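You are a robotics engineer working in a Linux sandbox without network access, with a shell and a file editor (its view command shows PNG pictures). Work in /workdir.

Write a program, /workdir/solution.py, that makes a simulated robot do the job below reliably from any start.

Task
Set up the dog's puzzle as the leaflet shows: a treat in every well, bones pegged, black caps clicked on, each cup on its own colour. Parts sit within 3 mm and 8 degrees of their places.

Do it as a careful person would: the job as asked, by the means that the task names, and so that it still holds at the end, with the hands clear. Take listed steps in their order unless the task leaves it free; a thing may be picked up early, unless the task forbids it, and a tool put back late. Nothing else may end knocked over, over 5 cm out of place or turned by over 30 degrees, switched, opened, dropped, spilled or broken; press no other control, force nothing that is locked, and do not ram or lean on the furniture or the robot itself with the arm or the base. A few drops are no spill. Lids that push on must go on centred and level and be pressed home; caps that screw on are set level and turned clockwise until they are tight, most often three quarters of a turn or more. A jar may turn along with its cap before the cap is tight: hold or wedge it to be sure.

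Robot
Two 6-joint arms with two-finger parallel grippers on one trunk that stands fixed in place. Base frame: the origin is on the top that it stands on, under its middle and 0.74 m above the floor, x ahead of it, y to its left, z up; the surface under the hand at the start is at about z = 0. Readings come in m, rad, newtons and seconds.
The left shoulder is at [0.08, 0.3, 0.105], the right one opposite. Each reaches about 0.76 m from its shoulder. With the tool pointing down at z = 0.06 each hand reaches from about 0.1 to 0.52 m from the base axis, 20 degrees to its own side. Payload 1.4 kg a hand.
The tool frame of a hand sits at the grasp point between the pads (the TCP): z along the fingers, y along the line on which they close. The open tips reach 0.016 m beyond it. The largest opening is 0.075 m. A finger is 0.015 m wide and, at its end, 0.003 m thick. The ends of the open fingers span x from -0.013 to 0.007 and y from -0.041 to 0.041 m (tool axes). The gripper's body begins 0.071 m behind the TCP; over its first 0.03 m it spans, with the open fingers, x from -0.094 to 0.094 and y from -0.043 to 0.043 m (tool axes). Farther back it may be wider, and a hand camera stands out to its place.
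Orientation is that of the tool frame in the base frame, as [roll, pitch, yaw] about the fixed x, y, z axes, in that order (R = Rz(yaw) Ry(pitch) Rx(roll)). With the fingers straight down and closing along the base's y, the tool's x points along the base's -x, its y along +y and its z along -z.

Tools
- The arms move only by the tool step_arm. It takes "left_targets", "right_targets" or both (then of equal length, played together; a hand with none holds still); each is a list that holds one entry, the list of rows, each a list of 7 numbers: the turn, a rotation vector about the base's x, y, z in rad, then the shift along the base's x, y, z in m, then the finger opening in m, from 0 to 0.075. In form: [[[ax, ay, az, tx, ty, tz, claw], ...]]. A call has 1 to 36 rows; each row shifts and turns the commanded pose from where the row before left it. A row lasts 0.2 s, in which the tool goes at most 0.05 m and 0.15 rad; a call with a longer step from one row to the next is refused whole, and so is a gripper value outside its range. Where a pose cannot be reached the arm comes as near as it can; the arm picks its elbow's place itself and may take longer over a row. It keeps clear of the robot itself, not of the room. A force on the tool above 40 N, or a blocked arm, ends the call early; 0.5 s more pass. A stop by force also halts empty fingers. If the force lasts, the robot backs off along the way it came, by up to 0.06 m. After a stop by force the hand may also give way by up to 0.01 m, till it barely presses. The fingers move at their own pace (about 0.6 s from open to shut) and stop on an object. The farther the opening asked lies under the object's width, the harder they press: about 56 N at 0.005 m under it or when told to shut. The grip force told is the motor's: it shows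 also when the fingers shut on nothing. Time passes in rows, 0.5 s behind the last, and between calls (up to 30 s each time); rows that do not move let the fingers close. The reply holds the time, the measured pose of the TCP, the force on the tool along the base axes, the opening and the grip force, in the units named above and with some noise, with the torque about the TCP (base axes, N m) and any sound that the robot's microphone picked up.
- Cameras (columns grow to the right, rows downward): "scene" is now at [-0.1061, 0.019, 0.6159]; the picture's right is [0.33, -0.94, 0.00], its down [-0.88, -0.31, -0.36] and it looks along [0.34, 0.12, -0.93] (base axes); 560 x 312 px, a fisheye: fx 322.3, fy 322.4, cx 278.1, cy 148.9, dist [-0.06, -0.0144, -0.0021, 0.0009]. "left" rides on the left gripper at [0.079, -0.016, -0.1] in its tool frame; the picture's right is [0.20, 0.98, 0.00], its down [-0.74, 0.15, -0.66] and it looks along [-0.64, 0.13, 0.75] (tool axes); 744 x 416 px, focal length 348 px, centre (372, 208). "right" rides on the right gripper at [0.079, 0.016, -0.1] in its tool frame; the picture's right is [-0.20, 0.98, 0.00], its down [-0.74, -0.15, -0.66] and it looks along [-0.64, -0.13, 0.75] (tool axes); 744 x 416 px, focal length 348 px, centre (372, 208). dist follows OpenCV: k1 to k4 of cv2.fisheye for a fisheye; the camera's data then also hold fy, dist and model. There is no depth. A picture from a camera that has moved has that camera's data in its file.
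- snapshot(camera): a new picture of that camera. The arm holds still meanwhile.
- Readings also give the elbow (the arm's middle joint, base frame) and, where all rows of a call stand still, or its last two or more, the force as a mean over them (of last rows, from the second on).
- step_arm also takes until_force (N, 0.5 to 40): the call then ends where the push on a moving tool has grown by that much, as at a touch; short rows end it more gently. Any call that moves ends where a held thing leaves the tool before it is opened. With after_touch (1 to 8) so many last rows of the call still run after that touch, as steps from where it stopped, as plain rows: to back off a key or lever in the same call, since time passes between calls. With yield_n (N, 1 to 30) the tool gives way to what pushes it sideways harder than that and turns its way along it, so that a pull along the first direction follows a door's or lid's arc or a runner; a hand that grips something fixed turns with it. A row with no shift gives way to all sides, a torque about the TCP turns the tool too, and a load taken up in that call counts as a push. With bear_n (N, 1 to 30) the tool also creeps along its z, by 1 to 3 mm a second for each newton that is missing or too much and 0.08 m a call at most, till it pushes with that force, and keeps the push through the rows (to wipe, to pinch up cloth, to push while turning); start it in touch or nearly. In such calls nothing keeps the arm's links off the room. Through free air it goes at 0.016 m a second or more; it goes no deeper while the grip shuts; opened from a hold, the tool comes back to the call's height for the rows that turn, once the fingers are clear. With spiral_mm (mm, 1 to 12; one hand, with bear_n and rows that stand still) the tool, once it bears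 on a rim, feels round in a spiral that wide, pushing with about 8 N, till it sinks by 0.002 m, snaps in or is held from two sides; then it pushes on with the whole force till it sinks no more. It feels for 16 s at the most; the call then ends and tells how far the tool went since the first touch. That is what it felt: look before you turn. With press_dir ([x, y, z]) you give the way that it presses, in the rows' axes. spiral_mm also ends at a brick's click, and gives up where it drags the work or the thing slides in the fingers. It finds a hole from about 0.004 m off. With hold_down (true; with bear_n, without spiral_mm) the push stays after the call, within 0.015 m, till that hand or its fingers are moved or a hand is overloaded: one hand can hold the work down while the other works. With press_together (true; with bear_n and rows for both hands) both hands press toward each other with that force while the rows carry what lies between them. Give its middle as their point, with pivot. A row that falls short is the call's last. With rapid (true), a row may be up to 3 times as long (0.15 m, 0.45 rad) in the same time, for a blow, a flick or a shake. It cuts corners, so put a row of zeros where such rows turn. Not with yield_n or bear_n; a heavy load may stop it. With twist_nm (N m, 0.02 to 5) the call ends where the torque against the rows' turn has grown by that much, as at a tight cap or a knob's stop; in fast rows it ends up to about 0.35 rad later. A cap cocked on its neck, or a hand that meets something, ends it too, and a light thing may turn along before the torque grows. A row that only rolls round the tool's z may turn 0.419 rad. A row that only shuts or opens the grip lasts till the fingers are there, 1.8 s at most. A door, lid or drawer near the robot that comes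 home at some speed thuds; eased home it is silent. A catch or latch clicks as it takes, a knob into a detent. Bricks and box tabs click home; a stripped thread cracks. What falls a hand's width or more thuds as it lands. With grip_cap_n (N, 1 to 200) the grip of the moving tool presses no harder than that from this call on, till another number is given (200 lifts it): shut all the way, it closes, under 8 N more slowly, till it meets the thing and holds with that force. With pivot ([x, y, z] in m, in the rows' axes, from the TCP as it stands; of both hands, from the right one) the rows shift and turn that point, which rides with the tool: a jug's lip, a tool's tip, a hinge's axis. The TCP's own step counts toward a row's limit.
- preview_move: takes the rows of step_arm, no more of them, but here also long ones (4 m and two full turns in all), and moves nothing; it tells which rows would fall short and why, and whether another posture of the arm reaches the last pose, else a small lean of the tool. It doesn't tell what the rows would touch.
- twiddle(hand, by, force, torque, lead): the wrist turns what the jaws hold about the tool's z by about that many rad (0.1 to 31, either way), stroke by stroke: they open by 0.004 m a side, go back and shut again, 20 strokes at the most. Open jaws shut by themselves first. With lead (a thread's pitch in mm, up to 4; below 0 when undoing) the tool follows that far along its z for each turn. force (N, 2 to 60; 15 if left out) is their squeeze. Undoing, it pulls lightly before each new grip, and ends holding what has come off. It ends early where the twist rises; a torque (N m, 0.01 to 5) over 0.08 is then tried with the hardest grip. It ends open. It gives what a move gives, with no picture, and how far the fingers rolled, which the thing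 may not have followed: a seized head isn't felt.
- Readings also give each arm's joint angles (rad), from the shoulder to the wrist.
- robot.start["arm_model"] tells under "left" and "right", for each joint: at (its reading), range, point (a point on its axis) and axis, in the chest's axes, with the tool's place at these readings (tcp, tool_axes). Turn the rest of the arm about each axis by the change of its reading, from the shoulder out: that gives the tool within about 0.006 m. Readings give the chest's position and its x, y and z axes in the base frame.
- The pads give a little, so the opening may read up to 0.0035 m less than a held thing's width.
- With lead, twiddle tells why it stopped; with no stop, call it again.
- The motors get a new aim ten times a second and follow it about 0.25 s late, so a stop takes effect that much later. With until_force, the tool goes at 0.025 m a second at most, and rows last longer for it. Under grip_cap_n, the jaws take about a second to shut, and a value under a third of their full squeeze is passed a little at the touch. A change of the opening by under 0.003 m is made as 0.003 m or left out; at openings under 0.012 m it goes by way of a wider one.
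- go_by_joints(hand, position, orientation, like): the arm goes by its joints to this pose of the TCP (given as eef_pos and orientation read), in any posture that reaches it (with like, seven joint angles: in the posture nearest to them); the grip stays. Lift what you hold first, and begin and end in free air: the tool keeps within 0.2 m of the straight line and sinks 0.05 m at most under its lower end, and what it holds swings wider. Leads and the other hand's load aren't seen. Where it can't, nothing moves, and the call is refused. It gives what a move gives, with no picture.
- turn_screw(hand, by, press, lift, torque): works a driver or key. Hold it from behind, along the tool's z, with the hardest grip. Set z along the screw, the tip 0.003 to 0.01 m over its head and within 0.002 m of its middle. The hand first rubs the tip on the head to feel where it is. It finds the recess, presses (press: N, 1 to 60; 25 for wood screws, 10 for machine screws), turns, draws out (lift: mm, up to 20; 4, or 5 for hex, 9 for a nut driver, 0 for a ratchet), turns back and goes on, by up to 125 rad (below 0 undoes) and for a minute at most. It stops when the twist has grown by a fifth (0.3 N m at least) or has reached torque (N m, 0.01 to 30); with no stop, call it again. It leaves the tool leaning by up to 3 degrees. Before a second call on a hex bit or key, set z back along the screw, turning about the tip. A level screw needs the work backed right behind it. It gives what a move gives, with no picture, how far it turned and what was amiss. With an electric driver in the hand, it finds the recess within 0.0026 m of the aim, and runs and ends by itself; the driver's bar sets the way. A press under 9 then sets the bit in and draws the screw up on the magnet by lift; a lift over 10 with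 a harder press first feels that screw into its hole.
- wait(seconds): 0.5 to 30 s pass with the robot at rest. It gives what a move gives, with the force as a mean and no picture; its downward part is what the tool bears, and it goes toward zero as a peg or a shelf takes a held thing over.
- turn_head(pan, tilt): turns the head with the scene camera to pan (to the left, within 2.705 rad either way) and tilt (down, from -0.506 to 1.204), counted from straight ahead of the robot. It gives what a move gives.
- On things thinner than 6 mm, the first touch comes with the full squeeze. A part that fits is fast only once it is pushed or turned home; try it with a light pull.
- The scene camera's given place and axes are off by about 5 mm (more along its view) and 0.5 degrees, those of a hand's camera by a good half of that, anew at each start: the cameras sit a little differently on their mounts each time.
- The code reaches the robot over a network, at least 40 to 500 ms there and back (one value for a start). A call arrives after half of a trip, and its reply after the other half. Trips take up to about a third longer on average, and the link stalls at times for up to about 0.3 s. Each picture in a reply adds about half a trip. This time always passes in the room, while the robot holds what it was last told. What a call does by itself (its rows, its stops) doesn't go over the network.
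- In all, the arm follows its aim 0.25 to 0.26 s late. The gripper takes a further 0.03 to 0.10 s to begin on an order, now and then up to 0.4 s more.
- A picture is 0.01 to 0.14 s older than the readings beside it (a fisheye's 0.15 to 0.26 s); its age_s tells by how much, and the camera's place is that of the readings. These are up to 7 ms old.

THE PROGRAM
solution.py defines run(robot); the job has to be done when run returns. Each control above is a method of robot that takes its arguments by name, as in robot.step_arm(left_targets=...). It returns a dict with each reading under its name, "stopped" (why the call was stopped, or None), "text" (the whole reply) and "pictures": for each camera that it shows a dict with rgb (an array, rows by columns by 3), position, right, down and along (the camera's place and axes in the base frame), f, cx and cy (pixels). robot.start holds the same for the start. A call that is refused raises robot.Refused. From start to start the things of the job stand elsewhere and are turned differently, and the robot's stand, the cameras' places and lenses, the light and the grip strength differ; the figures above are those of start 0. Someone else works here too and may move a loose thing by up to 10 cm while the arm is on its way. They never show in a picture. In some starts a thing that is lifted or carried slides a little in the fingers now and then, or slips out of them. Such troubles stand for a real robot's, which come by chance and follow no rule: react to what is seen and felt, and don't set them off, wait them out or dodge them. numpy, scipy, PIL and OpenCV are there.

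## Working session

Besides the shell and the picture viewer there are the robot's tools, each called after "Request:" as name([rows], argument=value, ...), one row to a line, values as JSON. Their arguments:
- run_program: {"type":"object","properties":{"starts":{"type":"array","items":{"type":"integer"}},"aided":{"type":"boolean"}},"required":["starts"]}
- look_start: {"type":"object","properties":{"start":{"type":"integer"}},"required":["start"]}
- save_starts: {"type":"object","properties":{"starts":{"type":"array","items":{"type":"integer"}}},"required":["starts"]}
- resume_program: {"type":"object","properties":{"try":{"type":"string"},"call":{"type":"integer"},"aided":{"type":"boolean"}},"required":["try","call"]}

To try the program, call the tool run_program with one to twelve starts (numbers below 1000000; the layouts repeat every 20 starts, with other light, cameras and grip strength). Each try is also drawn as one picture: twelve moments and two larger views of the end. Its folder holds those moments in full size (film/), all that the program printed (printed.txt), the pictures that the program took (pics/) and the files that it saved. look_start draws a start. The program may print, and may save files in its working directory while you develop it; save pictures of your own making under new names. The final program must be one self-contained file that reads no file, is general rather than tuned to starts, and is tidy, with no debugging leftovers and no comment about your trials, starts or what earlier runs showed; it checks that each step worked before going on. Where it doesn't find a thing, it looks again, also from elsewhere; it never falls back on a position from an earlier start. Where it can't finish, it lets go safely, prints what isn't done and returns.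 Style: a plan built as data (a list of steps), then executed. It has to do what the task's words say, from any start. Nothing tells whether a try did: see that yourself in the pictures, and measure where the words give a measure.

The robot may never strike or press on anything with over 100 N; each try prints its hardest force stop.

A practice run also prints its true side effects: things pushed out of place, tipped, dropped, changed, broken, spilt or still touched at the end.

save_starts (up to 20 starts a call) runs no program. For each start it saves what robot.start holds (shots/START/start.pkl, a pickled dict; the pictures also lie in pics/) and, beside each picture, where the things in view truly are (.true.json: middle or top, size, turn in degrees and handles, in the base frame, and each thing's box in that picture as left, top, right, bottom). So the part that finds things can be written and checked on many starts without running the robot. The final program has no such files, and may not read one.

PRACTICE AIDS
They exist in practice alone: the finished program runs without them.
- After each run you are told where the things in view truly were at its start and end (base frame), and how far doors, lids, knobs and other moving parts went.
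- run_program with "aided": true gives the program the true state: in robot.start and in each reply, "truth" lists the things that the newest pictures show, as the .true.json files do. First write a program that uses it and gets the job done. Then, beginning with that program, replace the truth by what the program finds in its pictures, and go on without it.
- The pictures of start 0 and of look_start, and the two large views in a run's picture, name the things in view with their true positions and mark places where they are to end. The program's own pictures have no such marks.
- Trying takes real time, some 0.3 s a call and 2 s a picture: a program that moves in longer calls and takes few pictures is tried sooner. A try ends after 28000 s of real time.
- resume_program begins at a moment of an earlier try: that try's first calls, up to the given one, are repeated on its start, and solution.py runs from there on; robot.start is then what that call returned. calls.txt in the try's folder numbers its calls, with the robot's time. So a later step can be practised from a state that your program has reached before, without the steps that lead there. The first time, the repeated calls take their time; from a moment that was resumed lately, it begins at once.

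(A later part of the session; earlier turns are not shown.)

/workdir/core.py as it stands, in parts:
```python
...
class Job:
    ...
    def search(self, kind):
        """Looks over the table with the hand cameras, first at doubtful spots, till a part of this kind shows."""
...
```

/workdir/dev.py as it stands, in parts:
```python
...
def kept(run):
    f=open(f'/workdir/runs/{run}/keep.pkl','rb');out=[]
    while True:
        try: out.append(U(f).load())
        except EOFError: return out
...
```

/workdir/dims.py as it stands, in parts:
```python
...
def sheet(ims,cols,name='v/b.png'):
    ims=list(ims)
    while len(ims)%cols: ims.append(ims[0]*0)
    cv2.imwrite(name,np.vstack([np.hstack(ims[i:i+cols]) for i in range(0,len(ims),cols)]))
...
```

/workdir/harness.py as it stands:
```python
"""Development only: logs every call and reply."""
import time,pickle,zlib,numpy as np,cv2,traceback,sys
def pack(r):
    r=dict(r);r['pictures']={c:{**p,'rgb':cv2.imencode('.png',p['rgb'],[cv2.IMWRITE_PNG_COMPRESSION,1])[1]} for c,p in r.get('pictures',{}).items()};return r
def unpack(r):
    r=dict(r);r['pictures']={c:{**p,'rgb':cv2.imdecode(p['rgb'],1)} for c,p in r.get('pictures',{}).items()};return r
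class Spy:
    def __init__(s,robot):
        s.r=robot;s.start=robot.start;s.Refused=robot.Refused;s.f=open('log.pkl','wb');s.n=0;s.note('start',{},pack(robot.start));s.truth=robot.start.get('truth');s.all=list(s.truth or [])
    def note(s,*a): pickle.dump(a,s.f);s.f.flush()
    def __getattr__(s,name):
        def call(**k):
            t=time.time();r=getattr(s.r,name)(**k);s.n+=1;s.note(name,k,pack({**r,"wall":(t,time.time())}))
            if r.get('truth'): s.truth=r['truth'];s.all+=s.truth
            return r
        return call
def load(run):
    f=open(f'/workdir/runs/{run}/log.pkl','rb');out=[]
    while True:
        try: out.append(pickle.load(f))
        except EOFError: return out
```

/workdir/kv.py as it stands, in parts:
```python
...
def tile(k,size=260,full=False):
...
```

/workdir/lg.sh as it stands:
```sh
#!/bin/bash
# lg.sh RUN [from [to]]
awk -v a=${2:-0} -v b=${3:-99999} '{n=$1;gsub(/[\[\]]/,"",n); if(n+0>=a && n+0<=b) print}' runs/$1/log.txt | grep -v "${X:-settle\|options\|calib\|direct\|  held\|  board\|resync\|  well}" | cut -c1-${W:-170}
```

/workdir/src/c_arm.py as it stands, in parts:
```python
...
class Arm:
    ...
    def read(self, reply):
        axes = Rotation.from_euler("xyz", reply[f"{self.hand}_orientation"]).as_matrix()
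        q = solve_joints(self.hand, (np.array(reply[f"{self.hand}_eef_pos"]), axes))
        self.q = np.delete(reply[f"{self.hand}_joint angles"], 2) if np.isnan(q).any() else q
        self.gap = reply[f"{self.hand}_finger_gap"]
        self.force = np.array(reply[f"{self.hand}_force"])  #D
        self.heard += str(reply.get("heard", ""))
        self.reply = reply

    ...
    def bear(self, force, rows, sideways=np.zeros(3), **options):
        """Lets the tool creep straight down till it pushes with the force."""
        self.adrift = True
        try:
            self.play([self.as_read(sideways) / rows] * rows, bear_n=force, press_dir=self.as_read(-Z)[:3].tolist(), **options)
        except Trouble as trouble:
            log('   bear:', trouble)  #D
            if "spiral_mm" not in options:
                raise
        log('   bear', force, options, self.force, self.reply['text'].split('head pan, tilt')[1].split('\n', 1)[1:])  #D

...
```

```bash
cd /workdir; X="settle\|options\|calib\|resync" ./lg.sh 017_start10 151 165; echo; X="settle\|options\|calib\|resync" ./lg.sh 017_start17 0 140 | head -90
```

```text
[153]     truth-found [ 0.  -1.5 -0.7] tilt 90
[153]   seen treat 0.56 [159.  -87.5  11.7] tilt 90 moved [12.7  2.1  2.7]
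[153]   direct 1.27
[155]     truth-found [ 0.4 -2.2 -1.3] tilt 90
[155]   seen treat 0.69 [158.6 -86.8  12.3] tilt 89 moved [-0.4  0.7  0.6]
[155]   direct 0.87
[155]   take right grasp 9 cost 0.87 q [ 1.5 -0.2  2.3  1.   2.3  1.4]
[158]   grip gap 20.0 in hand [-5.5  0.5 14.6] 6.8
[161]     truth-found [-0.3 -0.8  0.3] tilt 2
[161]   held 0.72 [-0.6  0.2  0.4] [-0.8  1.9 -1.3]
[161]   board 0.80 229 [0.9 2.5 0.7] [0.2 0.3 0.1]
[161]   miss 2.8
[161] !! treat 8: a pose is out of the right arm's reach
[163]     truth-found [-0.9 -1.4 -1.7] tilt 90
[163]   held 0.84 [-0.6 -0.   0.4] [-0.3 -1.5 -0.4]
[163] !! treat 8: a pose is out of the right arm's reach
[165]     truth-found [-0.8 -2.2 -1.6] tilt 90
[165]   held 0.84 [-0.1 -0.   0.2] [-0.1 -0.2  0. ]
[165] !! treat 8: a pose is out of the right arm's reach

[9] board [256.4  13.4  39. ] 0.10981165026876386 0.8241108272419532
[9] == treat 1 cpu 3
[9]   direct 0.61
[27]     truth-found [7.8 5.3 0.4] tilt 0
[27]   seen treat 0.87 [193.2 375.7  17.6] tilt 1 moved [-9.8 -1.5 -0.4]
[27]   direct 0.80
[29]     truth-found [7.4 4.1 0.1] tilt 0
[29]   seen treat 0.87 [193.6 376.9  17.9] tilt 1 moved [0.4 1.1 0.4]
[29]   direct -0.01
[29]   take left grasp 15 cost -0.01 q [-0.5 -0.4  2.3  1.1  1.7  0.8]
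[33]   grip gap 0.0 in hand [-1.2  0.6 15.7] 16.9
[33] !! treat 1: the fingers missed the treat
[38]  board again 0.82 [ 0. -0. -0.] [-0.  0. -0.]
[38] == treat 1 cpu 13
[41]   board 0.89 217 [ 1.4  1.  -0.1] [-0.1  0.1  0.2]
[41]     truth-found [-121.3  290.3   -8.9] tilt 0
[41]    well 64 [0.27, 0.3, 0.32, 0.4] 22
[41]   direct 1.04
[43]     truth-found [-113.8  176.7  -41.1] tilt 0
[43]   seen treat 0.11 [201.8 -14.7  50.1] tilt 89 moved [  9.7 -12.7   2.1]
[43] !! treat 1: the treat is not where it was seen
[47]  board again 0.82 [-0.  0. -0.] [-0.  0.  0.]
[47] == treat 1 cpu 18
[50]   board 0.87 229 [ 2.1  0.5 -0.3] [-0. -0.  0.]
[50]     truth-found [-121.8  290.9   -8.7] tilt 0
[50]    well 64 [0.28, 0.3, 0.31, 0.39] 19
[50]   direct 0.08
[52]     truth-found [3.5 4.1 0.6] tilt 0
[52]   seen treat 0.78 [227.5 285.9  17.4] tilt 0 moved [-5.6  1.  -0.6]
[52]   direct -0.30
[52]   take left grasp 15 cost -0.30 q [ 0.1 -0.4  2.3  1.1  1.5 -0.7]
[55]   grip gap 20.3 in hand [-2.3 -0.2 14.4] 6.5
[58]     truth-found [-2.4  6.1  1.4] tilt 1
[58]   held 0.86 [-1.2 -0.2  0.5] [ 0.7 -0.2 -0.3]
[58]   board 0.82 141 [ 1.2  0.7 -0.8] [-0.   0.2  0.1]
[58]   miss 3.8
[63]   board 0.81 155 [ 0.6  0.1 -0.4] [ 0.   0.2 -0.1]
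[63]     truth-found [0.  7.5 0.6] tilt 0
[63]    well 64 [1.74, 1.79, 1.85, 1.96] 135
[64] == treat 2 cpu 20
[64]   direct 0.06
[83]     truth-found [-0.7  2.8 -1.3] tilt 0
[83]   seen treat 0.49 [ 88.7 159.2  10.3] tilt 0 moved [-0.6  2.4  1.3]
[83]   direct -0.23
[83]   take right grasp 15 cost -0.23 q [ 1.5  0.8  1.   1.2  1.5 -0.3]
[85] !! treat 2: the right arm stopped: out of reach
[91]  board again 0.78 [ 0.  0. -0.] [-0. -0. -0.]
[91] == treat 2 cpu 28
[91]   direct 0.16
[94]     truth-found [2.9 4.4 1. ] tilt 0
[94]   seen treat 0.83 [302.1 271.6  17. ] tilt 0 moved [-5.2  0.7 -1. ]
[94]   direct -0.21
[94]   take left grasp 15 cost -0.21 q [ 0.1 -0.1  2.1  1.1  1.4 -1.2]
[97]   grip gap 21.1 in hand [-2.3  0.8 14.2] 3.1
[100]     truth-found [0.4 6.8 2. ] tilt 1
[100]   held 0.87 [-1.3 -0.2  0.3] [ 0.9  0.5 -0.3]
[100]   board 0.80 188 [-0.5 -0.3 -1.1] [ 0.   0.2 -0.2]
[100]   miss 4.3
[107]   board 0.72 230 [-0.4 -0.3 -0.4] [ 0.   0.2 -0.2]
[107]     truth-found [1.1 6.  0.6] tilt 0
[107]    well 64 [1.76, 1.8, 1.86, 1.99] 126
[108] == treat 3 cpu 30
[108]   direct 1.32
[110]     truth-found [7.3 5.5 0.2] tilt 0
[110]   seen treat 0.88 [171.7 324.5  17.8] tilt 1 moved [-9.2 -0.6 -0.2]
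[110]   direct 0.40
[110]   take left grasp 13 cost 0.40 q [-0.6 -0.3  2.3  1.3  1.5  0.7]
[115]   grip gap 20.3 in hand [-3.2 -0.5 13.7] 6.2
[119]     truth-found [-0.6  6.2  1.5] tilt 1
[119]   held 0.84 [-0.9 -0.1  0.6] [0.6 0.2 0.4]
[119]   board 0.86 221 [ 0.4  0.9 -0.1] [ 0.3  0.1 -0.3]
[119]   miss 3.5
[125]   board 0.86 232 [-0.1  0.4  0.3] [ 0.2  0.  -0.4]
[125]     truth-found [-0.4  6.4 -0.4] tilt 0
[125]    well 64 [1.82, 1.84, 1.87, 1.95] 108
[126] == treat 4 cpu 31
[126]   direct 0.16
[131]     truth-found [-1.5  3.  -1.1] tilt 0
[131]   seen treat 0.45 [ 89.5 159.   10.1] tilt 0 moved [0.2 2.1 1.1]
[131]   direct -0.24
[131]   take right grasp 16 cost -0.24 q [ 1.5  0.5  1.4  0.9  1.5 -0. ]
[133] !! treat 4: the right arm stopped: out of reach
[140]  board again 0.68 [-0.  0. -0.] [-0.  0.  0.]
[140] == treat 4 cpu 36
[140]   direct 0.16
```

```bash
cd /workdir; cat > rp.py <<'E'
"""rp.py RUN n [n...] : call and reply text"""
import sys,numpy as np
from harness import load
np.set_printoptions(precision=3,suppress=True,linewidth=170)
L=load(sys.argv[1])
for n in sys.argv[2:]:
    name,k,r=L[int(n)]
    print('---',n,name,{a:(np.array(b[0]).sum(0).round(3).tolist(),len(b[0])) if a.endswith('targets') else b for a,b in k.items()})
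    t=r['text'];i=t.find('time:')
    print(t[:i].strip()[:700]);print(t.split('head pan, tilt')[1].split('\n',1)[1:] if 'head pan' in t else '')
    for h in('left','right'):
        if h+'_eef_pos' in r: print(h,r[h+'_eef_pos'],r[h+'_joint angles'],r[h+'_force'],r[h+'_finger_gap'])
E
python3 rp.py 017_start17 84 85 133; python3 - <<'E'
from harness import load
import glob,re,collections
for run in sorted(glob.glob('/workdir/runs/01[67]*')):
    r=run.split('/')[-1]
    for i,(name,k,rep) in enumerate(load(r)):
        if 'out of reach' in rep['text']:
            h='left' if 'left_targets' in k else 'right'
            m=re.search(r'[^\n]*out of reach[^\n]*',rep['text']);print(r,i,h,rep[h+'_joint angles'],m.group(0)[:260])
E
```

```text
--- 84 step_arm {'right_targets': ([0.003, 0.001, -0.026, -0.001, 0.004, -0.014, 0.272], 8)}

[]
left [-0.1439, 0.52, 0.2093] [-2.309, 0.03, 0.0, 1.449, 1.344, 1.587, 0.0] [-1.4, 1.1, 0.3] 0.0324
right [0.086, 0.1558, 0.0551] [1.506, 0.766, 0.0, 1.03, 1.164, 1.491, -0.227] [1.1, -2.0, 0.1] 0.0339
--- 85 step_arm {'right_targets': ([-0.001, 0.001, 0.001, -0.001, 0.003, -0.025, 0.34], 10)}

[]
left [-0.1439, 0.52, 0.2093] [-2.309, 0.03, 0.0, 1.449, 1.344, 1.587, 0.002] [-0.9, 0.7, -0.6] 0.0324
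right [0.0855, 0.155, 0.0409] [1.506, 0.778, 0.0, 1.065, 1.131, 1.484, -0.232] [-0.2, -1.6, 1.0] 0.0339
--- 133 step_arm {'right_targets': ([-0.001, -0.001, -0.001, 0.001, 0.005, -0.025, 0.34], 10)}

[]
left [-0.1437, 0.5191, 0.2116] [-2.313, 0.023, 0.0, 1.447, 1.346, 1.581, -0.005] [1.1, -0.5, -2.1] 0.0324
right [0.0868, 0.1566, 0.0358] [1.494, 0.583, 0.0, 1.426, 0.768, 1.527, 0.023] [-0.5, 0.3, 0.2] 0.0339
016_start4 206 left [-0.457, -0.382, 0.0, 2.424, 0.801, 1.552, -0.031] left hand out of reach, approached as far as the arm can: row 6 (row 6: the arm would meet the robot's body; short by 0.004 m and 0.07 rad)
016_start4 211 left [-0.452, -0.396, 0.0, 2.442, 0.77, 1.559, -0.021] left hand out of reach, approached as far as the arm can: row 6 (row 6: the arm would meet the robot's body; short by 0.003 m and 0.052 rad)
016_start4 216 left [-0.469, -0.384, 0.0, 2.424, 0.803, 1.548, -0.031] left hand out of reach, approached as far as the arm can: row 6 (row 6: the arm would meet the robot's body; short by 0.006 m and 0.052 rad)
016_start4 221 left [-0.461, -0.379, 0.0, 2.421, 0.806, 1.548, -0.026] left hand out of reach, approached as far as the arm can: row 6 (row 6: the arm would meet the robot's body; short by 0.005 m and 0.07 rad)
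017_start17 85 right [1.506, 0.778, 0.0, 1.065, 1.131, 1.484, -0.232] right hand out of reach, approached as far as the arm can: row 4 (row 4: the arm would meet the robot's body; short by 0.007 m and 0.0 rad)
017_start17 133 right [1.494, 0.583, 0.0, 1.426, 0.768, 1.527, 0.023] right hand out of reach, approached as far as the arm can: row 5 (row 5: the arm would meet the robot's body; short by 0.006 m and 0.0 rad)
017_start17 146 right [1.491, 0.592, 0.0, 1.428, 0.759, 1.491, -0.082] right hand out of reach, approached as far as the arm can: row 2 (row 2: the arm would meet the robot's body; short by 0.006 m and 0.017 rad)
017_start17 158 right [1.497, 0.578, 0.0, 1.422, 0.777, 1.532, 0.065] right hand out of reach, approached as far as the arm can: row 4 (row 4: the arm would meet the robot's body; short by 0.003 m and 0.0 rad)
017_start17 185 right [1.499, 0.579, 0.0, 1.433, 0.766, 1.518, 0.028] right hand out of reach, approached as far as the arm can: row 5 (row 5: the arm would meet the robot's body; short by 0.007 m and 0.0 rad)
017_start17 197 right [1.492, 0.579, 0.0, 1.435, 0.757, 1.513, 0.014] right hand out of reach, approached as far as the arm can: row 5 (row 5: the arm would meet the robot's body; short by 0.006 m and 0.0 rad)
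017_start17 209 right [1.492, 0.586, 0.0, 1.428, 0.759, 1.499, -0.07] right hand out of reach, approached as far as the arm can: row 5 (row 5: the arm would meet the robot's body; short by 0.004 m and 0.0 rad)
017_start4 313 left [0.304, 0.014, 0.0, 1.449, 1.281, 1.567, 0.037] left hand out of reach, approached as far as the arm can: row 28 (row 28: the arm would meet the other arm; short by 0.034 m and 0.105 rad)
017_start4 314 left [0.304, 0.014, 0.0, 1.449, 1.281, 1.567, 0.037] left hand out of reach, approached as far as the arm can: row 1 (row 1: the arm would meet the other arm; short by 0.008 m and 0.0 rad)
```

```bash
cd /workdir; X="settle\|calib\|resync\|  held\|  board\|truth-f\|miss" W=200 ./lg.sh 017_start1 0 | grep -v "grip gap\|well" | sed -n '1,400p' | awk 'NR>22' | cut -c1-175 | head -120
```

```text
[94]   seen treat 0.65 [294.7 148.8  18.5] tilt 0 moved [-2.5  0.4  0.5]
[94]   direct -0.12
[94]   take right grasp 16 cost -0.12 q [1.1 0.8 1.  1.1 1.5 0. ]
[107] !! treat 4: the treat is not on its seat
[111] == treat 4 cpu 21
[114] == treat 5 cpu 22
[114]   direct 0.14
[118]    options 0.79 t0 z17 0.45 t90 z19 0.40 t89 z19 0.25 t89 z19 0.27 t90 z19 0.19 t89 z19 0.22 t92 z20
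[118]   seen treat 0.79 [272.6 205.4  17.8] tilt 0 moved [-4.6 -1.3 -0.2]
[118]   direct -0.26
[118]   take left grasp 16 cost -0.26 q [ 0.4 -0.3  2.3  0.8  1.5 -0.1]
[133] == treat 6 cpu 23
[133]   direct 1.03
[135]    options 0.19 t0 z47 0.18 t89 z49 0.08 t90 z49 0.13 t89 z49 0.14 t90 z50 0.11 t89 z50 0.10 t90 z50 0.15 t28 z50 0.15 t6 z36 0.16 t6 z36 0.16 t6 z36 0.16 t5 z36
[135]   seen treat 0.19 [344.6  83.5  47.8] tilt 0 moved [-4.4  9.  -0.2]
[135] !! treat 6: the treat is not where it was seen
[138] == treat 6 cpu 27
[138]   direct 1.03
[140]    options 0.75 t0 z16 0.42 t1 z12 0.33 t90 z19 0.35 t90 z20 0.15 t90 z11 0.17 t90 z19 0.08 t90 z11 0.69 t0 z16 0.69 t0 z16 0.69 t0 z16 0.70 t0 z16 0.69 t0 z16
[140]   seen treat 0.75 [352.5 355.7  17. ] tilt 0 moved [-6.9 -1.4 -1. ]
[140]   direct 0.63
[140]   take left grasp 15 cost 0.63 q [-0.2  0.1  1.9  1.   1.6  0.1]
[155] == treat 7 cpu 29
[155]   direct -0.24
[157]    options 0.25 t89 z50 0.22 t89 z50 0.23 t90 z50 0.06 t89 z19 0.03 t89 z20 0.03 t89 z19 0.16 t89 z50 0.08 t32 z58 0.03 t30 z56 0.20 t41 z55 0.11 t12 z18 0.04 t28 z21
[157]   seen treat 0.25 [239.6 -56.   50.4] tilt 89 moved [ -4.4 -14.    2.4]
[157] !! treat 7: the treat is not where it was seen
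[161] == treat 7 cpu 33
[161]   direct 0.01
[163]    options 0.10 t1 z17 0.10 t90 z19 0.23 t0 z9 0.06 t90 z19 0.25 t90 z11 0.08 t90 z19 0.02 t91 z20 0.58 t22 z12 0.58 t22 z12 0.58 t22 z12 0.58 t22 z12 0.58 t22 z12
[163]   seen treat 0.58 [244.5 377.2  12.4] tilt 22 moved [-2.6 -2.1 -5.6]
[163]   direct 0.10
[165]    options 0.18 t2 z18 0.21 t0 z9 0.04 t90 z20 0.02 t90 z19 0.13 t90 z11 0.01 t90 z20 -0.00 t90 z19 0.56 t22 z11 0.55 t22 z11 0.56 t22 z12 0.55 t22 z11 0.55 t22 z12 0.55
[165]   seen treat 0.56 [244.4 376.5  11.9] tilt 22 moved [-0.1 -0.7 -0.4]
[165]   direct -0.30
[165]   take left grasp 15 cost -0.30 q [-0.7  0.   2.1  1.2  1.4  0.9]
[178] == treat 8 cpu 35
[186]   direct 0.12
[188]    options 0.39 t89 z10 0.12 t89 z19 0.16 t90 z10 0.12 t0 z8 0.13 t89 z11 0.00 t89 z19 0.12 t90 z11 0.12 t32 z21 0.05 t31 z15 0.07 t19 z19 0.05 t24 z12 0.11 t28 z10
[188]   seen treat 0.39 [517.6 271.9  10.3] tilt 89 moved [15.7  5.  -7.7]
[188] !! treat 8: the treat is not where it was seen
[191] == treat 8 cpu 44
[201]    options 0.40 t90 z10 0.36 t90 z19 0.37 t89 z10 0.32 t90 z19 0.19 t0 z9 0.40 t90 z10 0.20 t0 z17 0.19 t13 z7 0.05 t13 z6 0.12 t5 z20 0.20 t13 z7 0.20 t12 z7
[201]   search 0.36 0.40 [512.4 272.8  11. ]
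[201]   direct inf
[201]   relay inf
[201]   relay lying inf
[203]    options 0.05 t0 z8 0.33 t89 z10 0.18 t0 z17 0.27 t89 z19 0.11 t89 z10 0.27 t90 z10 0.16 t90 z20 0.20 t12 z9 0.20 t13 z9 0.18 t15 z17 0.20 t13 z9 0.10 t12 z10
[203]   seen treat 0.33 [516.1 273.   10.8] tilt 89 moved [ 3.7  0.2 -0.2]
[203] !! treat 8: the treat is not where it was seen
[206] == treat 8 cpu 56
[216]    options 0.15 t89 z10 -0.01 t89 z20 0.11 t89 z11 0.11 t90 z11 -0.03 t89 z20 -0.05 t90 z20 0.09 t90 z11 0.07 t13 z11 0.08 t18 z12 0.08 t13 z11 0.07 t14 z19 0.08 t17 z21
[216]   search 0.25 0.15 [386.4 375.3  11. ]
[216]    options 0.20 t90 z11 0.14 t90 z10 0.14 t0 z9 0.19 t90 z10 0.13 t89 z10 0.14 t90 z10 0.12 t90 z11
[216]   search 0.23 0.20 [394.5 606.   11. ]
[216]    options -0.00 t89 z10 0.10 t90 z19 0.07 t0 z17 -0.07 t0 z8 0.11 t89 z19 -0.03 t90 z10 -0.05 t89 z10 0.01 t38 z21 0.07 t34 z13 0.05 t39 z20 0.10 t32 z11 0.04 t34 z20
[216]   search 0.19 0.11 [479.  170.1  20. ]
[216]    options 0.14 t89 z10 0.13 t90 z10 0.10 t0 z8 0.10 t90 z10 0.08 t89 z10 0.09 t90 z10 0.10 t89 z10
[216]   search 0.17 0.14 [295.9 607.5  11. ]
[219]    options 0.01 t0 z17 0.01 t90 z20 0.01 t90 z20 0.01 t89 z20 0.01 t89 z19 0.01 t89 z19 0.00 t90 z19
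[219]   search 0.23 0.01 [ 463.1 -146.4   20. ]
[219]    options 0.01 t89 z19 0.01 t90 z19 0.01 t89 z19 0.01 t90 z20 0.01 t0 z18 0.01 t90 z20 0.01 t89 z20
[219]   search 0.21 0.01 [ 454.6 -257.8   20. ]
[219]    options 0.13 t90 z11 0.14 t89 z20 0.09 t89 z10 0.12 t89 z19 0.10 t89 z11 0.11 t89 z10 0.10 t90 z20 0.08 t45 z11 0.08 t45 z21 0.09 t51 z21 0.06 t37 z22 0.09 t49 z12
[219]   search 0.20 0.14 [ 504.1 -251.5   20. ]
[219]    options 0.04 t89 z11 0.04 t0 z9 0.04 t90 z11 0.04 t90 z11 0.03 t89 z11 0.04 t89 z11 0.02 t89 z11
[219]   search 0.18 0.04 [ 571.3 -302.1   11. ]
[221]    options 0.08 t89 z10 0.07 t90 z11 0.05 t0 z9 0.04 t90 z10 0.03 t89 z10 0.09 t89 z10 0.08 t90 z11
[221]   search 0.28 0.09 [ 369.8 -630.4   11. ]
[221]    options 0.12 t89 z11 0.08 t89 z10 0.10 t90 z10 0.07 t89 z11 0.08 t0 z8 0.07 t89 z10 0.05 t90 z10
[221]   search 0.26 0.12 [ 503.4 -674.3   11. ]
[221]    options 0.14 t89 z11 0.10 t89 z10 0.10 t90 z10 0.09 t89 z10 0.10 t0 z9 0.10 t89 z11 0.09 t90 z10
[221]   search 0.22 0.14 [ 442.  -675.8   11. ]
[221]    options 0.07 t0 z8 0.04 t90 z11 0.10 t90 z10 0.05 t90 z10 0.08 t90 z11 0.07 t89 z10 0.05 t89 z10
[221]   search 0.20 0.10 [ 361.1 -594.9   11. ]
[224]    options 0.06 t90 z10 0.06 t90 z10 0.12 t90 z10 0.09 t89 z11 0.05 t0 z9 0.05 t90 z10 0.05 t90 z10
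[224]   search 0.16 0.12 [656.9 203.9  11. ]
[226]    options 0.20 t89 z11 0.13 t89 z10 0.13 t90 z11 0.18 t90 z11 0.11 t0 z9 0.11 t90 z11 0.09 t90 z10
[226]   search 0.33 0.20 [395.9 622.1  11.1]
[226]    options 0.10 t90 z11 0.11 t90 z10 0.11 t89 z10 0.09 t90 z11 0.11 t0 z8 0.11 t89 z10 0.07 t90 z10
[226]   search 0.23 0.11 [351.2 554.6  11. ]
[228]    options 0.19 t89 z10 0.18 t90 z10 0.15 t89 z10 0.12 t89 z10 0.12 t0 z8 0.12 t90 z10 0.09 t90 z10
[228]   search 0.20 0.19 [627.4 616.4  11. ]
[228]    options 0.20 t89 z10 0.15 t89 z10 0.13 t0 z8 0.11 t90 z10 0.12 t89 z10 0.20 t90 z11 0.09 t90 z11
[228]   search 0.18 0.20 [613.6 616.8  11. ]
[231]    options 0.08 t89 z11 0.09 t90 z11 0.06 t89 z11 0.09 t90 z10 0.06 t0 z9 0.06 t89 z11 0.08 t90 z11
[231]   search 0.19 0.09 [ 389.6 -460.5   11. ]
[231]    options 0.00 t89 z20 0.00 t90 z20 0.00 t89 z20 0.00 t89 z20 0.00 t0 z18 0.00 t89 z20 0.00 t90 z20
[231]   search 0.19 0.00 [ 444.2 -254.5   20.1]
[231]    options 0.16 t90 z10 0.15 t89 z10 0.10 t89 z11 0.11 t0 z8 0.09 t90 z10 0.09 t90 z10 0.09 t90 z10
[231]   search 0.18 0.16 [ 245.6 -662.8   11. ]
[231]    options 0.02 t89 z11 0.03 t90 z10 0.01 t89 z11 0.02 t89 z11 0.02 t90 z11 0.02 t0 z9 0.01 t89 z11
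[231]   search 0.16 0.03 [ 311.9 -461.1   11. ]
[233]    options 0.10 t89 z11 0.10 t90 z10 0.07 t89 z10 0.05 t89 z10 0.03 t90 z11 0.04 t89 z10 0.04 t0 z8
[233]   search 0.34 0.10 [ 353.3 -571.1   11. ]
[233]    options 0.15 t88 z10 0.04 t90 z11 0.04 t89 z11 0.09 t89 z10 0.03 t90 z11 0.02 t0 z9 0.02 t89 z11
[233]   search 0.24 0.15 [ 359.5 -594.3   10.9]
[233]    options 0.02 t89 z19 0.00 t90 z20 0.01 t0 z18 0.01 t89 z19 0.01 t89 z20 0.01 t89 z19 0.00 t89 z20
[233]   search 0.23 0.02 [ 453.1 -243.6   20. ]
[233]    options 0.14 t89 z11 0.11 t90 z11 0.09 t89 z10 0.07 t0 z8 0.08 t89 z10 0.07 t89 z11 0.07 t89 z11
[233]   search 0.21 0.14 [ 434.3 -429.7   11. ]
[236]    options 0.18 t89 z10 0.12 t89 z10 0.16 t90 z10 0.12 t0 z8 0.10 t89 z10 0.10 t90 z10 0.09 t90 z10
[236]   search 0.31 0.18 [-41.6 617.   11. ]
[236]    options 0.16 t90 z10 0.12 t90 z10 0.12 t89 z10 0.11 t0 z8 0.15 t90 z11 0.10 t89 z10 0.09 t90 z10
[236]   search 0.23 0.16 [ -6.8 616.1  11. ]
[236]    options 0.14 t89 z10 0.11 t89 z10 0.09 t0 z8 0.08 t90 z10 0.08 t89 z10 0.09 t89 z10 0.08 t90 z10
[236]   search 0.20 0.14 [191.8 611.6  11. ]
[242]    options 0.19 t89 z20 0.19 t89 z11 0.16 t0 z9 0.16 t89 z11 0.12 t89 z19 0.15 t0 z18 0.13 t90 z19 0.11 t29 z13 0.13 t37 z10 0.11 t31 z22 0.07 t10 z20 0.09 t15 z21
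[242]   search 0.20 0.19 [503.5  77.9  11.1]
[242]    options 0.35 t89 z10 0.27 t90 z19 0.06 t0 z8 0.18 t0 z17 0.16 t90 z19 0.30 t90 z10 0.25 t89 z11 0.20 t13 z8 0.17 t16 z17 0.17 t16 z17 0.17 t16 z16 0.16 t34 z22
[242]   search 0.19 0.35 [516.1 274.1  10.8]
[242]    options 0.09 t89 z11 0.06 t90 z10 0.06 t0 z8 0.06 t90 z10 0.05 t89 z11 0.05 t89 z10 0.07 t90 z10
[242]   search 0.17 0.09 [617.2 341.2  11. ]
[242]    options 0.08 t89 z10 0.07 t90 z11 0.07 t0 z9 0.06 t89 z10 0.05 t89 z10 0.04 t89 z10 0.05 t89 z11
[242]   search 0.15 0.08 [596.4 417.4  11. ]
[246]    options 0.00 t90 z20 0.00 t0 z17 0.00 t90 z20 0.00 t90 z19 0.00 t90 z20 0.00 t89 z19 0.00 t90 z19
[246]   search 0.77 0.00 [ 424.4 -250.    20. ]
[246]    options 0.22 t89 z50 0.19 t89 z50 0.18 t0 z47 0.15 t90 z49 0.15 t90 z50 0.19 t89 z49 0.11 t90 z49 0.15 t27 z51 0.14 t18 z49 0.13 t20 z50 0.13 t24 z51 0.14 t21 z49
[246]   search 0.42 0.22 [258.8 -74.7  50.1]
[246]    options 0.01 t90 z20 0.01 t90 z20 0.01 t89 z20 0.01 t90 z20 0.01 t89 z20 0.00 t89 z20 0.01 t0 z17
```

View /workdir/runs/017_start1/film.png

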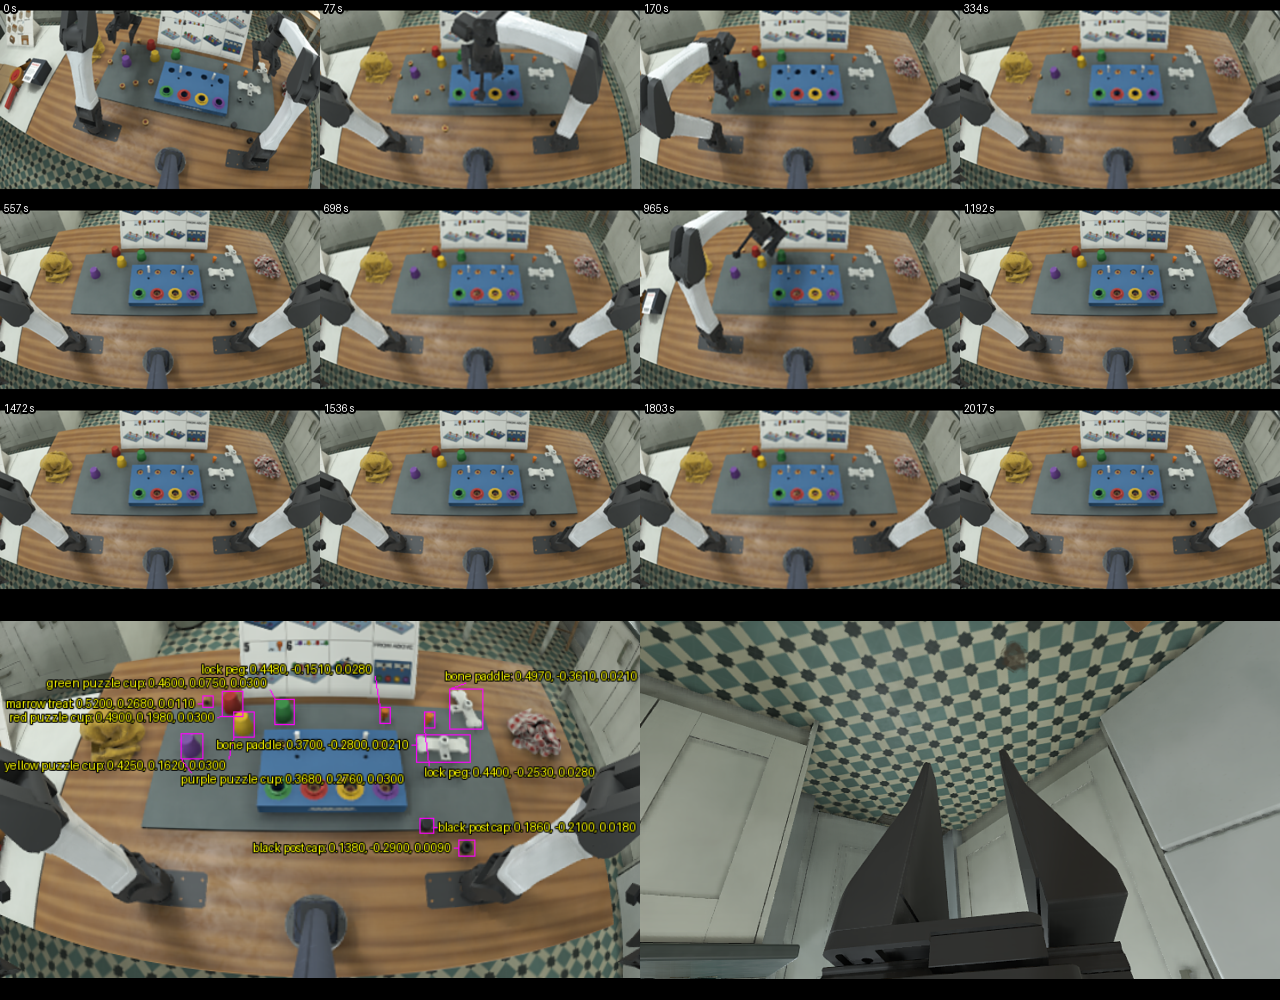

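```bash
cd /workdir; cat > kv2.py <<'E'
"""kv2.py run:n[,run:n...] [tag]: sheet of chosen kept views, with and without dots"""
import kv
from kv import *
T=[];cache={}
for it in sys.argv[1].split(','):
    r,n=it.split(':');cache.setdefault(r,None);cache[r]=cache[r] or kept(r)
    for k in cache[r]:
        if k[1]==int(n) and k[0] in (sys.argv[2] if len(sys.argv)>2 else 'inspect'):
            for d in (False,True): kv.DOTS=d;T.append(tile(k))
sheet(T,6)
E
X="settle\|calib\|resync\|  held\|  board\|miss\|options\|search\|grip\|well" ./lg.sh 017_start5 95 | cut -c1-140 | grep -v "truth-found \[-[0-9]\.[0-9] *[0-9]" | head -70; python3 kv2.py 017_start1:188,017_start1:203,017_start1:163
```

```text
[97]     truth-found [ 3.1 -2.8  1.6] tilt 1
[104]     truth-found [ 4.1 -4.2  1. ] tilt 0
[105] == treat 5 cpu 16
[105]   direct 1.37
[108]     truth-found [-41.4 334.4  16. ] tilt 0
[108]   seen treat 0.13 [ 397.4 -469.4   11. ] tilt 89 moved [-1.3 19.4  2. ]
[108] !! treat 5: the treat is not where it was seen
[111] == treat 5 cpu 20
[111]   direct 1.03
[113]     truth-found [ 5.  -2.6  1.2] tilt 90
[113]   seen treat 0.46 [516.  213.6   9.8] tilt 89 moved [14.   2.9 -8.2]
[113]   direct inf
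[113]   relay inf
[113]   relay lying inf
[113] !! treat 5: no arm can move the treat
[116] == treat 5 cpu 25
[126]   direct 0.14
[128]     truth-found [ 3.  -4.3  1.1] tilt 0
[128]   seen treat 0.67 [442.  358.3  16.9] tilt 0 moved [ 0.8 -1.5 -0.7]
[128]   direct -0.26
[128]   take left grasp 16 cost -0.26 q [-0.2  0.3  1.7  0.8  1.5 -0.1]
[136]     truth-found [ 2.  -3.5  0.1] tilt 1
[143]     truth-found [ 3.8 -3.  -1. ] tilt 0
[144] == treat 6 cpu 33
[166]   direct 1.19
[168]     truth-found [ 2.1 -5.2  1.6] tilt 30
[168]   seen treat 0.39 [399.9 377.2  11.4] tilt 28 moved [-0.7 -0.3  1. ]
[168] !! treat 6: the treat is not where it was seen
[172] == treat 6 cpu 51
[204]   direct 1.19
[206]     truth-found [ 2.2 -7.8  2.7] tilt 30
[206]   seen treat 0.39 [399.8 379.8  10.3] tilt 29 moved [ 0.7  2.3 -0.5]
[206] !! treat 6: the treat is not where it was seen
[210] == treat 6 cpu 77
[250]   direct 1.19
[252]     truth-found [ 2.  -6.9  3.1] tilt 30
[252]   seen treat 0.42 [400.  378.9   9.9] tilt 29 moved [ 1.   1.  -0.7]
[252]   direct 0.79
[252]   take left grasp 19 cost 0.79 q [-0.1  0.3  1.7  1.1  1.9  1.4]
[258]     truth-found [-1.5 -4.1 -1.6] tilt 1
[266]     truth-found [ 4.5 -2.8 -2.1] tilt 0
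[267] !! treat 6: the treat is not on its seat
[271] == treat 6 cpu 110
[274]     truth-found [ 4.2 -3.6 -0.8] tilt 0
[274] == treat 7 cpu 110
[274]   direct 1.04
[276]     truth-found [ 19.4   3.7 -23.1] tilt 0
[276]   seen treat 0.26 [236.6 -67.7  50.1] tilt 90 moved [ -7.2 -10.6   2.1]
[276] !! treat 7: the treat is not where it was seen
[280] == treat 7 cpu 114
[293]   direct inf
[293]   relay inf
[293]   relay lying inf
[295]     truth-found [ 4.6 -4.8  0.4] tilt 90
[295]   seen treat 0.40 [516.4 215.8  10.6] tilt 89 moved [ 5.3 -2.5 -0.2]
[295]   direct inf
[295]   relay inf
[295]   relay lying inf
[295] !! treat 7: no arm can move the treat
[298] == treat 7 cpu 129
[311]   direct inf
[311]   relay inf
[311]   relay lying inf
[313]     truth-found [ 5.  -6.   0.2] tilt 90
[313]   seen treat 0.39 [516.  217.   10.8] tilt 89 moved [ 7.7 -2.4  0.1]
[313] !! treat 7: the treat is not where it was seen
[316] == treat 7 cpu 144
[329]   direct inf
[329]   relay inf
[329]   relay lying inf
```

```bash
cd /workdir; python3 kv2.py 017_start1:188,017_start1:203,017_start1:163,017_start5:113,017_start5:168,017_start5:295,017_start17:83,017_start17:131,017_start10:153
```

```text
(no output)
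```

View /workdir/v/b.png

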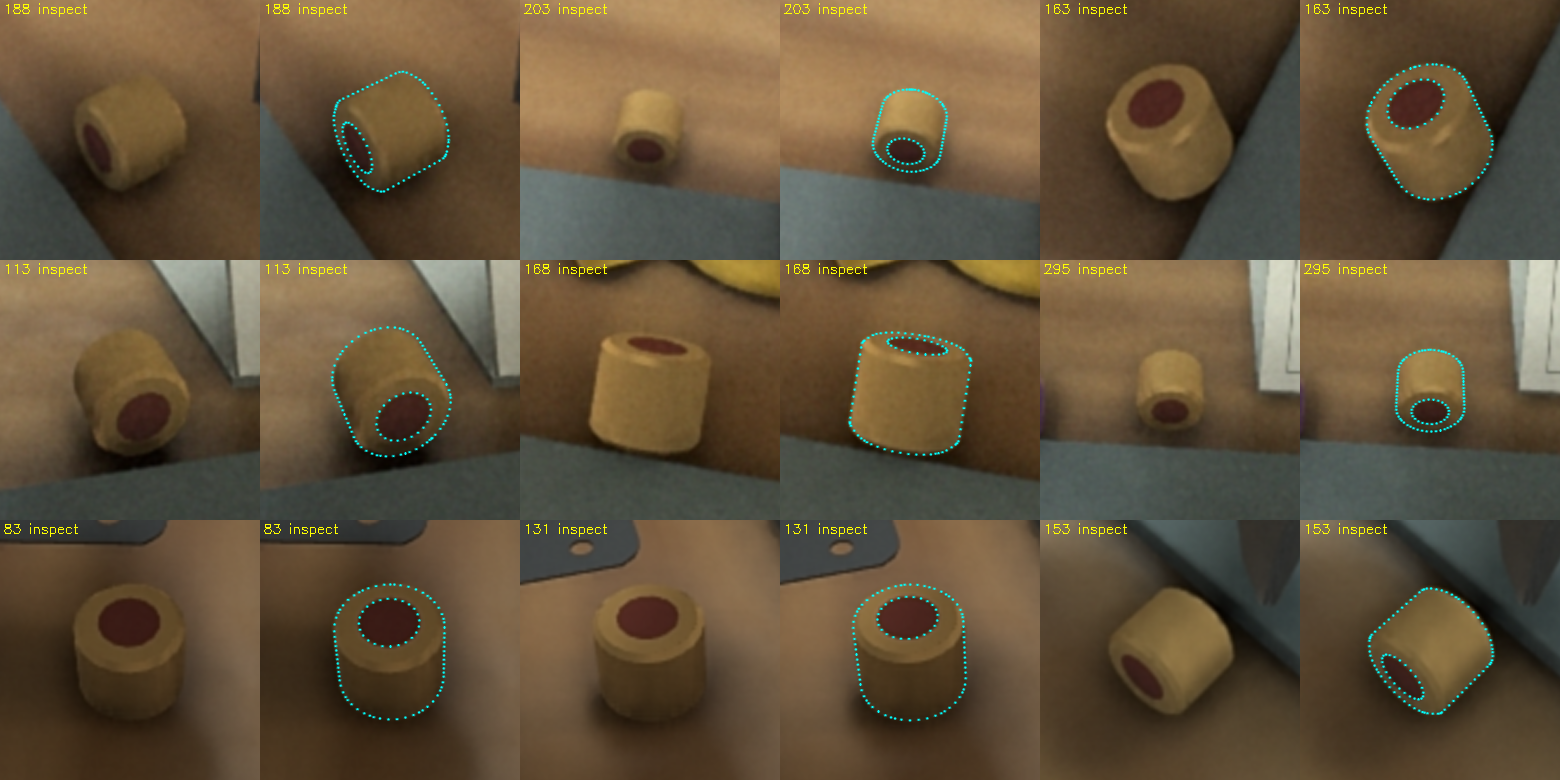

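```bash
cd /workdir; n=$(grep "== cap 2" runs/017_start3/log.txt | head -1 | sed 's/\[\([0-9]*\)\].*/\1/'); X="settle\|calib\|resync\|options" ./lg.sh 017_start3 $n | head -44; echo; grep -n "well\|not on its" runs/017_start{1,4,5,8}/log.txt | grep -B1 -A1 "not on its" | cut -c1-120; cat > hs.py <<'E'
import glob,re,numpy as np
for f in sorted(glob.glob('/workdir/runs/01[6-9]*/log.txt')+glob.glob('/workdir/runs/0[2-9]*/log.txt')):
    for l in open(f):
        m=re.match(r'\[(\d+)\]   held ([\d.]+) \[(.*)\] \[(.*)\]',l)
        if m:
            a=np.array(m[3].split(),float);b=np.array(m[4].split(),float)
            if float(m[2])<.4 or np.abs(a).max()>2.6 or np.abs(b).max()>6: print(f.split('/')[-2],l.strip())
E
python3 hs.py
```

```text
[250] == cap 2 cpu 32
[250]   direct inf
[250]   relay inf
[250]   relay lying inf
[252] !! cap 2: a pose is out of the right arm's reach
[254]  board again 0.74 [ 0.1  0.1 -0. ] [ 0. -0.  0.]
[254] == cap 2 cpu 38
[254]   direct 0.33
[257]     truth-found [-0.3  1.8 -3.4] tilt 30
[257]   seen cap 0.46 [ 170.3 -254.8   17.4] tilt 32 moved [  5.4 -14.   -0.6]
[257]   direct 1.46
[259]     truth-found [ 3.1  3.  -4.1] tilt 30
[259]   seen cap 0.45 [ 166.9 -256.    18.1] tilt 28 moved [-3.4 -1.2  0.7]
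[259]   direct 0.88
[259]   take left grasp 18 cost 0.88 q [ 1.4  0.7  1.   0.9  1.5 -1.2]
[263]   grip gap 22.6 in hand [ 0.2  0.7 14.5] 38.0
[266]     truth-found [2.3 0.4 2.9] tilt 3
[266]   held 0.55 [ 1.7 -0.2 -0.5] [-0.6  3.5  0.9]
[266]   board 0.82 22 [-2.8  0.9 -1.3] [0.1 0.2 0.3]
[266]   seated bone 2 0.48 382 [ 0.8 -0.4  0.3] [0.  0.1 0.5]
[266]     truth-found [ 2.7 -0.4  1.1] tilt 0 yaw -0.5
[266]   miss 3.0
[269]     truth-found [ 1.4 -1.3  2.9] tilt 2
[269]   held 0.55 [ 0.4 -0.1 -0.5] [-0.3  1.   0.3]
[269]   board 0.78 24 [-1.6  1.6 -1.4] [0.1 0.2 0.4]
[269]   seated bone 2 0.45 422 [0.7 0.2 0.6] [ 0.  -0.   0.7]
[269]     truth-found [ 1.5 -1.6  1.1] tilt 0 yaw -0.8
[269]   miss 2.0
[271]     truth-found [ 2.1 -2.   2.2] tilt 3
[271]   held 0.56 [ 0.2 -0.1 -0.4] [-0.2  0.1  0.2]
[271]   board 0.78 23 [-1.5  1.8 -1.6] [0.  0.2 0.5]
[271]   seated bone 2 0.45 414 [ 0.3 -0.   0.7] [ 0.1 -0.   0.8]
[271]     truth-found [ 1.7 -1.7  1.1] tilt 0 yaw -1.0
[271]   miss 0.6
[271]    short [ 0.5  0.1 13.9]
[272]    bear 4.0 {} [-0.9  0.9  7.4] []
[272]    then  [ 1.  -1.4  7. ]
[272]    short [ 1.  -1.4  7. ]
[273]    bear: the left arm stopped: stopped in row 7 (left hand): it sank and bears again, or is held from two sides; the commanded pose is now the measured one
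[273]    bear 8.0 {'spiral_mm': 4} [-1.1  1.8  2.6] ['stopped in row 7 (left hand): it sank and bears again, or is held from two sides; the commanded pose is now the meas
[273]    then  [ 1.3 -3.9  0.2]
[273]    short [ 1.3 -3.9  0.2]
[274]    bear 20.0 {} [-6.1  9.5 15. ] []
[274]    then  [ 0.5 -3.9 -2.4]

runs/017_start1/log.txt:89:[106]    well 61 [0.97, 0.98, 1.02, 2.08] 111
runs/017_start1/log.txt:90:[107] !! treat 4: the treat is not on its seat
runs/017_start1/log.txt:95:[114]    well 59 [1.82, 1.9, 2.09, 2.21] 118
--
runs/017_start4/log.txt:43:[62]    well 61 [1.0, 1.02, 1.07, 2.21] 194
runs/017_start4/log.txt:44:[63] !! treat 1: the treat is not on its seat
runs/017_start4/log.txt:49:[70]    well 64 [2.01, 2.08, 2.29, 2.43] 185
--
runs/017_start5/log.txt:132:[143]    well 29 [1.69, 1.73, 1.76, 1.83] 59
runs/017_start5/log.txt:336:[267] !! treat 6: the treat is not on its seat
runs/017_start5/log.txt:341:[274]    well 34 [1.87, 1.92, 1.99, 2.12] 82
--
runs/017_start8/log.txt:90:[106]    well 62 [1.02, 1.09, 1.79, 2.22] 127
runs/017_start8/log.txt:91:[107] !! treat 4: the treat is not on its seat
runs/017_start8/log.txt:96:[114]    well 64 [1.84, 1.91, 2.11, 2.23] 159
016_start0 [160]   held 0.32 [0.1 0.1 0.2] [ 0.3 -1.1 -0.1]
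016_start0 [162]   held 0.31 [-0.2 -0.  -0. ] [-0.6 -2.6  0.2]
016_start0 [166]   held 0.35 [ 0.  -0.1 -0.1] [-0.3 -1.2  0. ]
016_start0 [181]   held 0.32 [-0.6  0.1  0. ] [-0.1 -0.7  0.1]
016_start0 [186]   held 0.28 [ 0.1 -0.  -0. ] [-0.2 -0.2  0.1]
016_start2 [152]   held 0.30 [0.2 0.1 0.1] [-0.4 -0.8  0.1]
016_start2 [155]   held 0.26 [0.1 0.2 0.2] [-1.2 -1.8  0.4]
016_start2 [169]   held 0.31 [-0.7  0.1 -0.1] [-0.2  0.   0.1]
016_start2 [173]   held 0.28 [ 0.1 -0.  -0.1] [ 0.1  0.8 -0.1]
016_start2 [176]   held 0.27 [ 0.1 -0.  -0.1] [ 0.3  0.6 -0.3]
016_start2 [237]   held 0.39 [ 0.  -0.9 -0.8] [ 3.4  0.7 -0.8]
016_start3 [113]   held 0.49 [ 1.   0.  -0.8] [ 0.4  7.2 -0.5]
016_start3 [182]   held 0.60 [-2.2 -0.3  0.6] [ 0.3 10.8 -0.8]
016_start3 [244]   held 0.38 [-0.1  0.1  0.3] [-0.5  0.2  0.2]
016_start4 [205]   held 0.51 [ 0.3 -0.  -2.7] [-0.4  1.9  0.2]
017_start1 [101]   held 0.37 [-0.1 -0.1 -0.3] [ 0.3  1.1 -0.2]
017_start3 [237]   held 0.19 [ 5.3 -0.3  1.8] [-0.1 -0.7  0.1]
017_start3 [242]   held 0.43 [-0.   0.2 -0. ] [-0.2  6.3  0.3]
017_start4 [419]   held 0.43 [-1.1 -0.8  2.8] [ 0.4 -0.2 -0.9]
017_start4 [469]   held 0.58 [ 3.2 -0.7 -0.7] [ 2.6  8.9 -0.3]
017_start4 [474]   held 0.31 [-1.5  0.2  1.3] [-1.5 -4.4  0.7]
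017_start4 [479]   held 0.44 [ 3.4 -0.9 -1.3] [ 2.8 10.5 -1. ]
017_start4 [489]   held 0.51 [-2.4  0.7  0.7] [-4.8 -9.6  1.4]
017_start4 [494]   held 0.32 [ 0.  -0.1 -0. ] [-0.8  0.2 -0.3]
017_start4 [499]   held 0.25 [8.1 0.5 0.3] [1.1 1.1 0.3]
017_start4 [506]   held 0.38 [ 0.6 -0.   0.4] [ 0.  -2.6 -0.3]
017_start4 [511]   held 0.27 [ 6.7 -0.6 -1.5] [ 0.8  7.6 -1.1]
017_start4 [521]   held 0.37 [ 6.4 -0.4 -1.9] [ 2.3 11.6 -0.4]
017_start4 [526]   held 0.42 [ 0.8  0.1 -3.6] [ 1.3  6.2 -1.1]
017_start4 [536]   held 0.32 [-6.2  0.2  0.3] [ 0.8 -1.1 -0.7]
017_start4 [557]   held 0.54 [ 4.1 -0.5 -1.6] [0.8 8.7 0.3]
017_start4 [562]   held 0.37 [ 6.1 -0.7 -2.5] [ 0.8 10.5  0.4]
017_start4 [567]   held 0.35 [-6.9 -0.1 -0.2] [ 0.8  2.6 -1. ]
017_start4 [575]   held 0.50 [-0.8  0.6  3.5] [-2.4 -1.1  2.8]
017_start4 [580]   held 0.38 [-0.4  0.1  0.7] [ 0.3 -0.3 -0.2]
017_start4 [584]   held 0.39 [0.3 0.  0.3] [ 0.1 -1.5  0. ]
017_start8 [142]   held 0.74 [ 0.6 -0.1  2.7] [ 0.9  0.8 -0.4]
017_start8 [292]   held 0.30 [-0.6  0.3  0.2] [-0.4 -1.2  0.1]
017_start8 [294]   held 0.28 [-0.8  0.3  0.3] [-1.2 -2.5  0.4]
017_start8 [308]   held 0.28 [-0.9  0.3  0.1] [ 0.  -0.4 -0. ]
017_start8 [310]   held 0.28 [-1.   0.3  0.2] [-0.3 -0.9  0.1]
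017_start8 [327]   held 0.36 [ 0.4 -0.7 -1.5] [ 1.  -2.6 -0.5]
017_start8 [332]   held 0.37 [ 0.4 -0.3 -1. ] [-0.8  0.6  1. ]
017_start8 [337]   held 0.37 [-0.1 -0.1 -0.1] [-0.2 -0.7  0.2]
017_start8 [341]   held 0.39 [ 1.   0.1 -0.1] [-0.2  7.9  0.1]
017_start8 [346]   held 0.35 [-0.5  0.3  1.3] [ 0.6 -1.1 -0.9]
017_start8 [348]   held 0.35 [-0.2  0.2  0.6] [ 0.5  0.3 -0.4]
017_start8 [374]   held 0.27 [ 6.9 -0.8  3.3] [-2.9  0.7  1.4]
017_start8 [427]   held 0.38 [ 0.2 -0.  -0.2] [-0.  -0.4  0.2]
```

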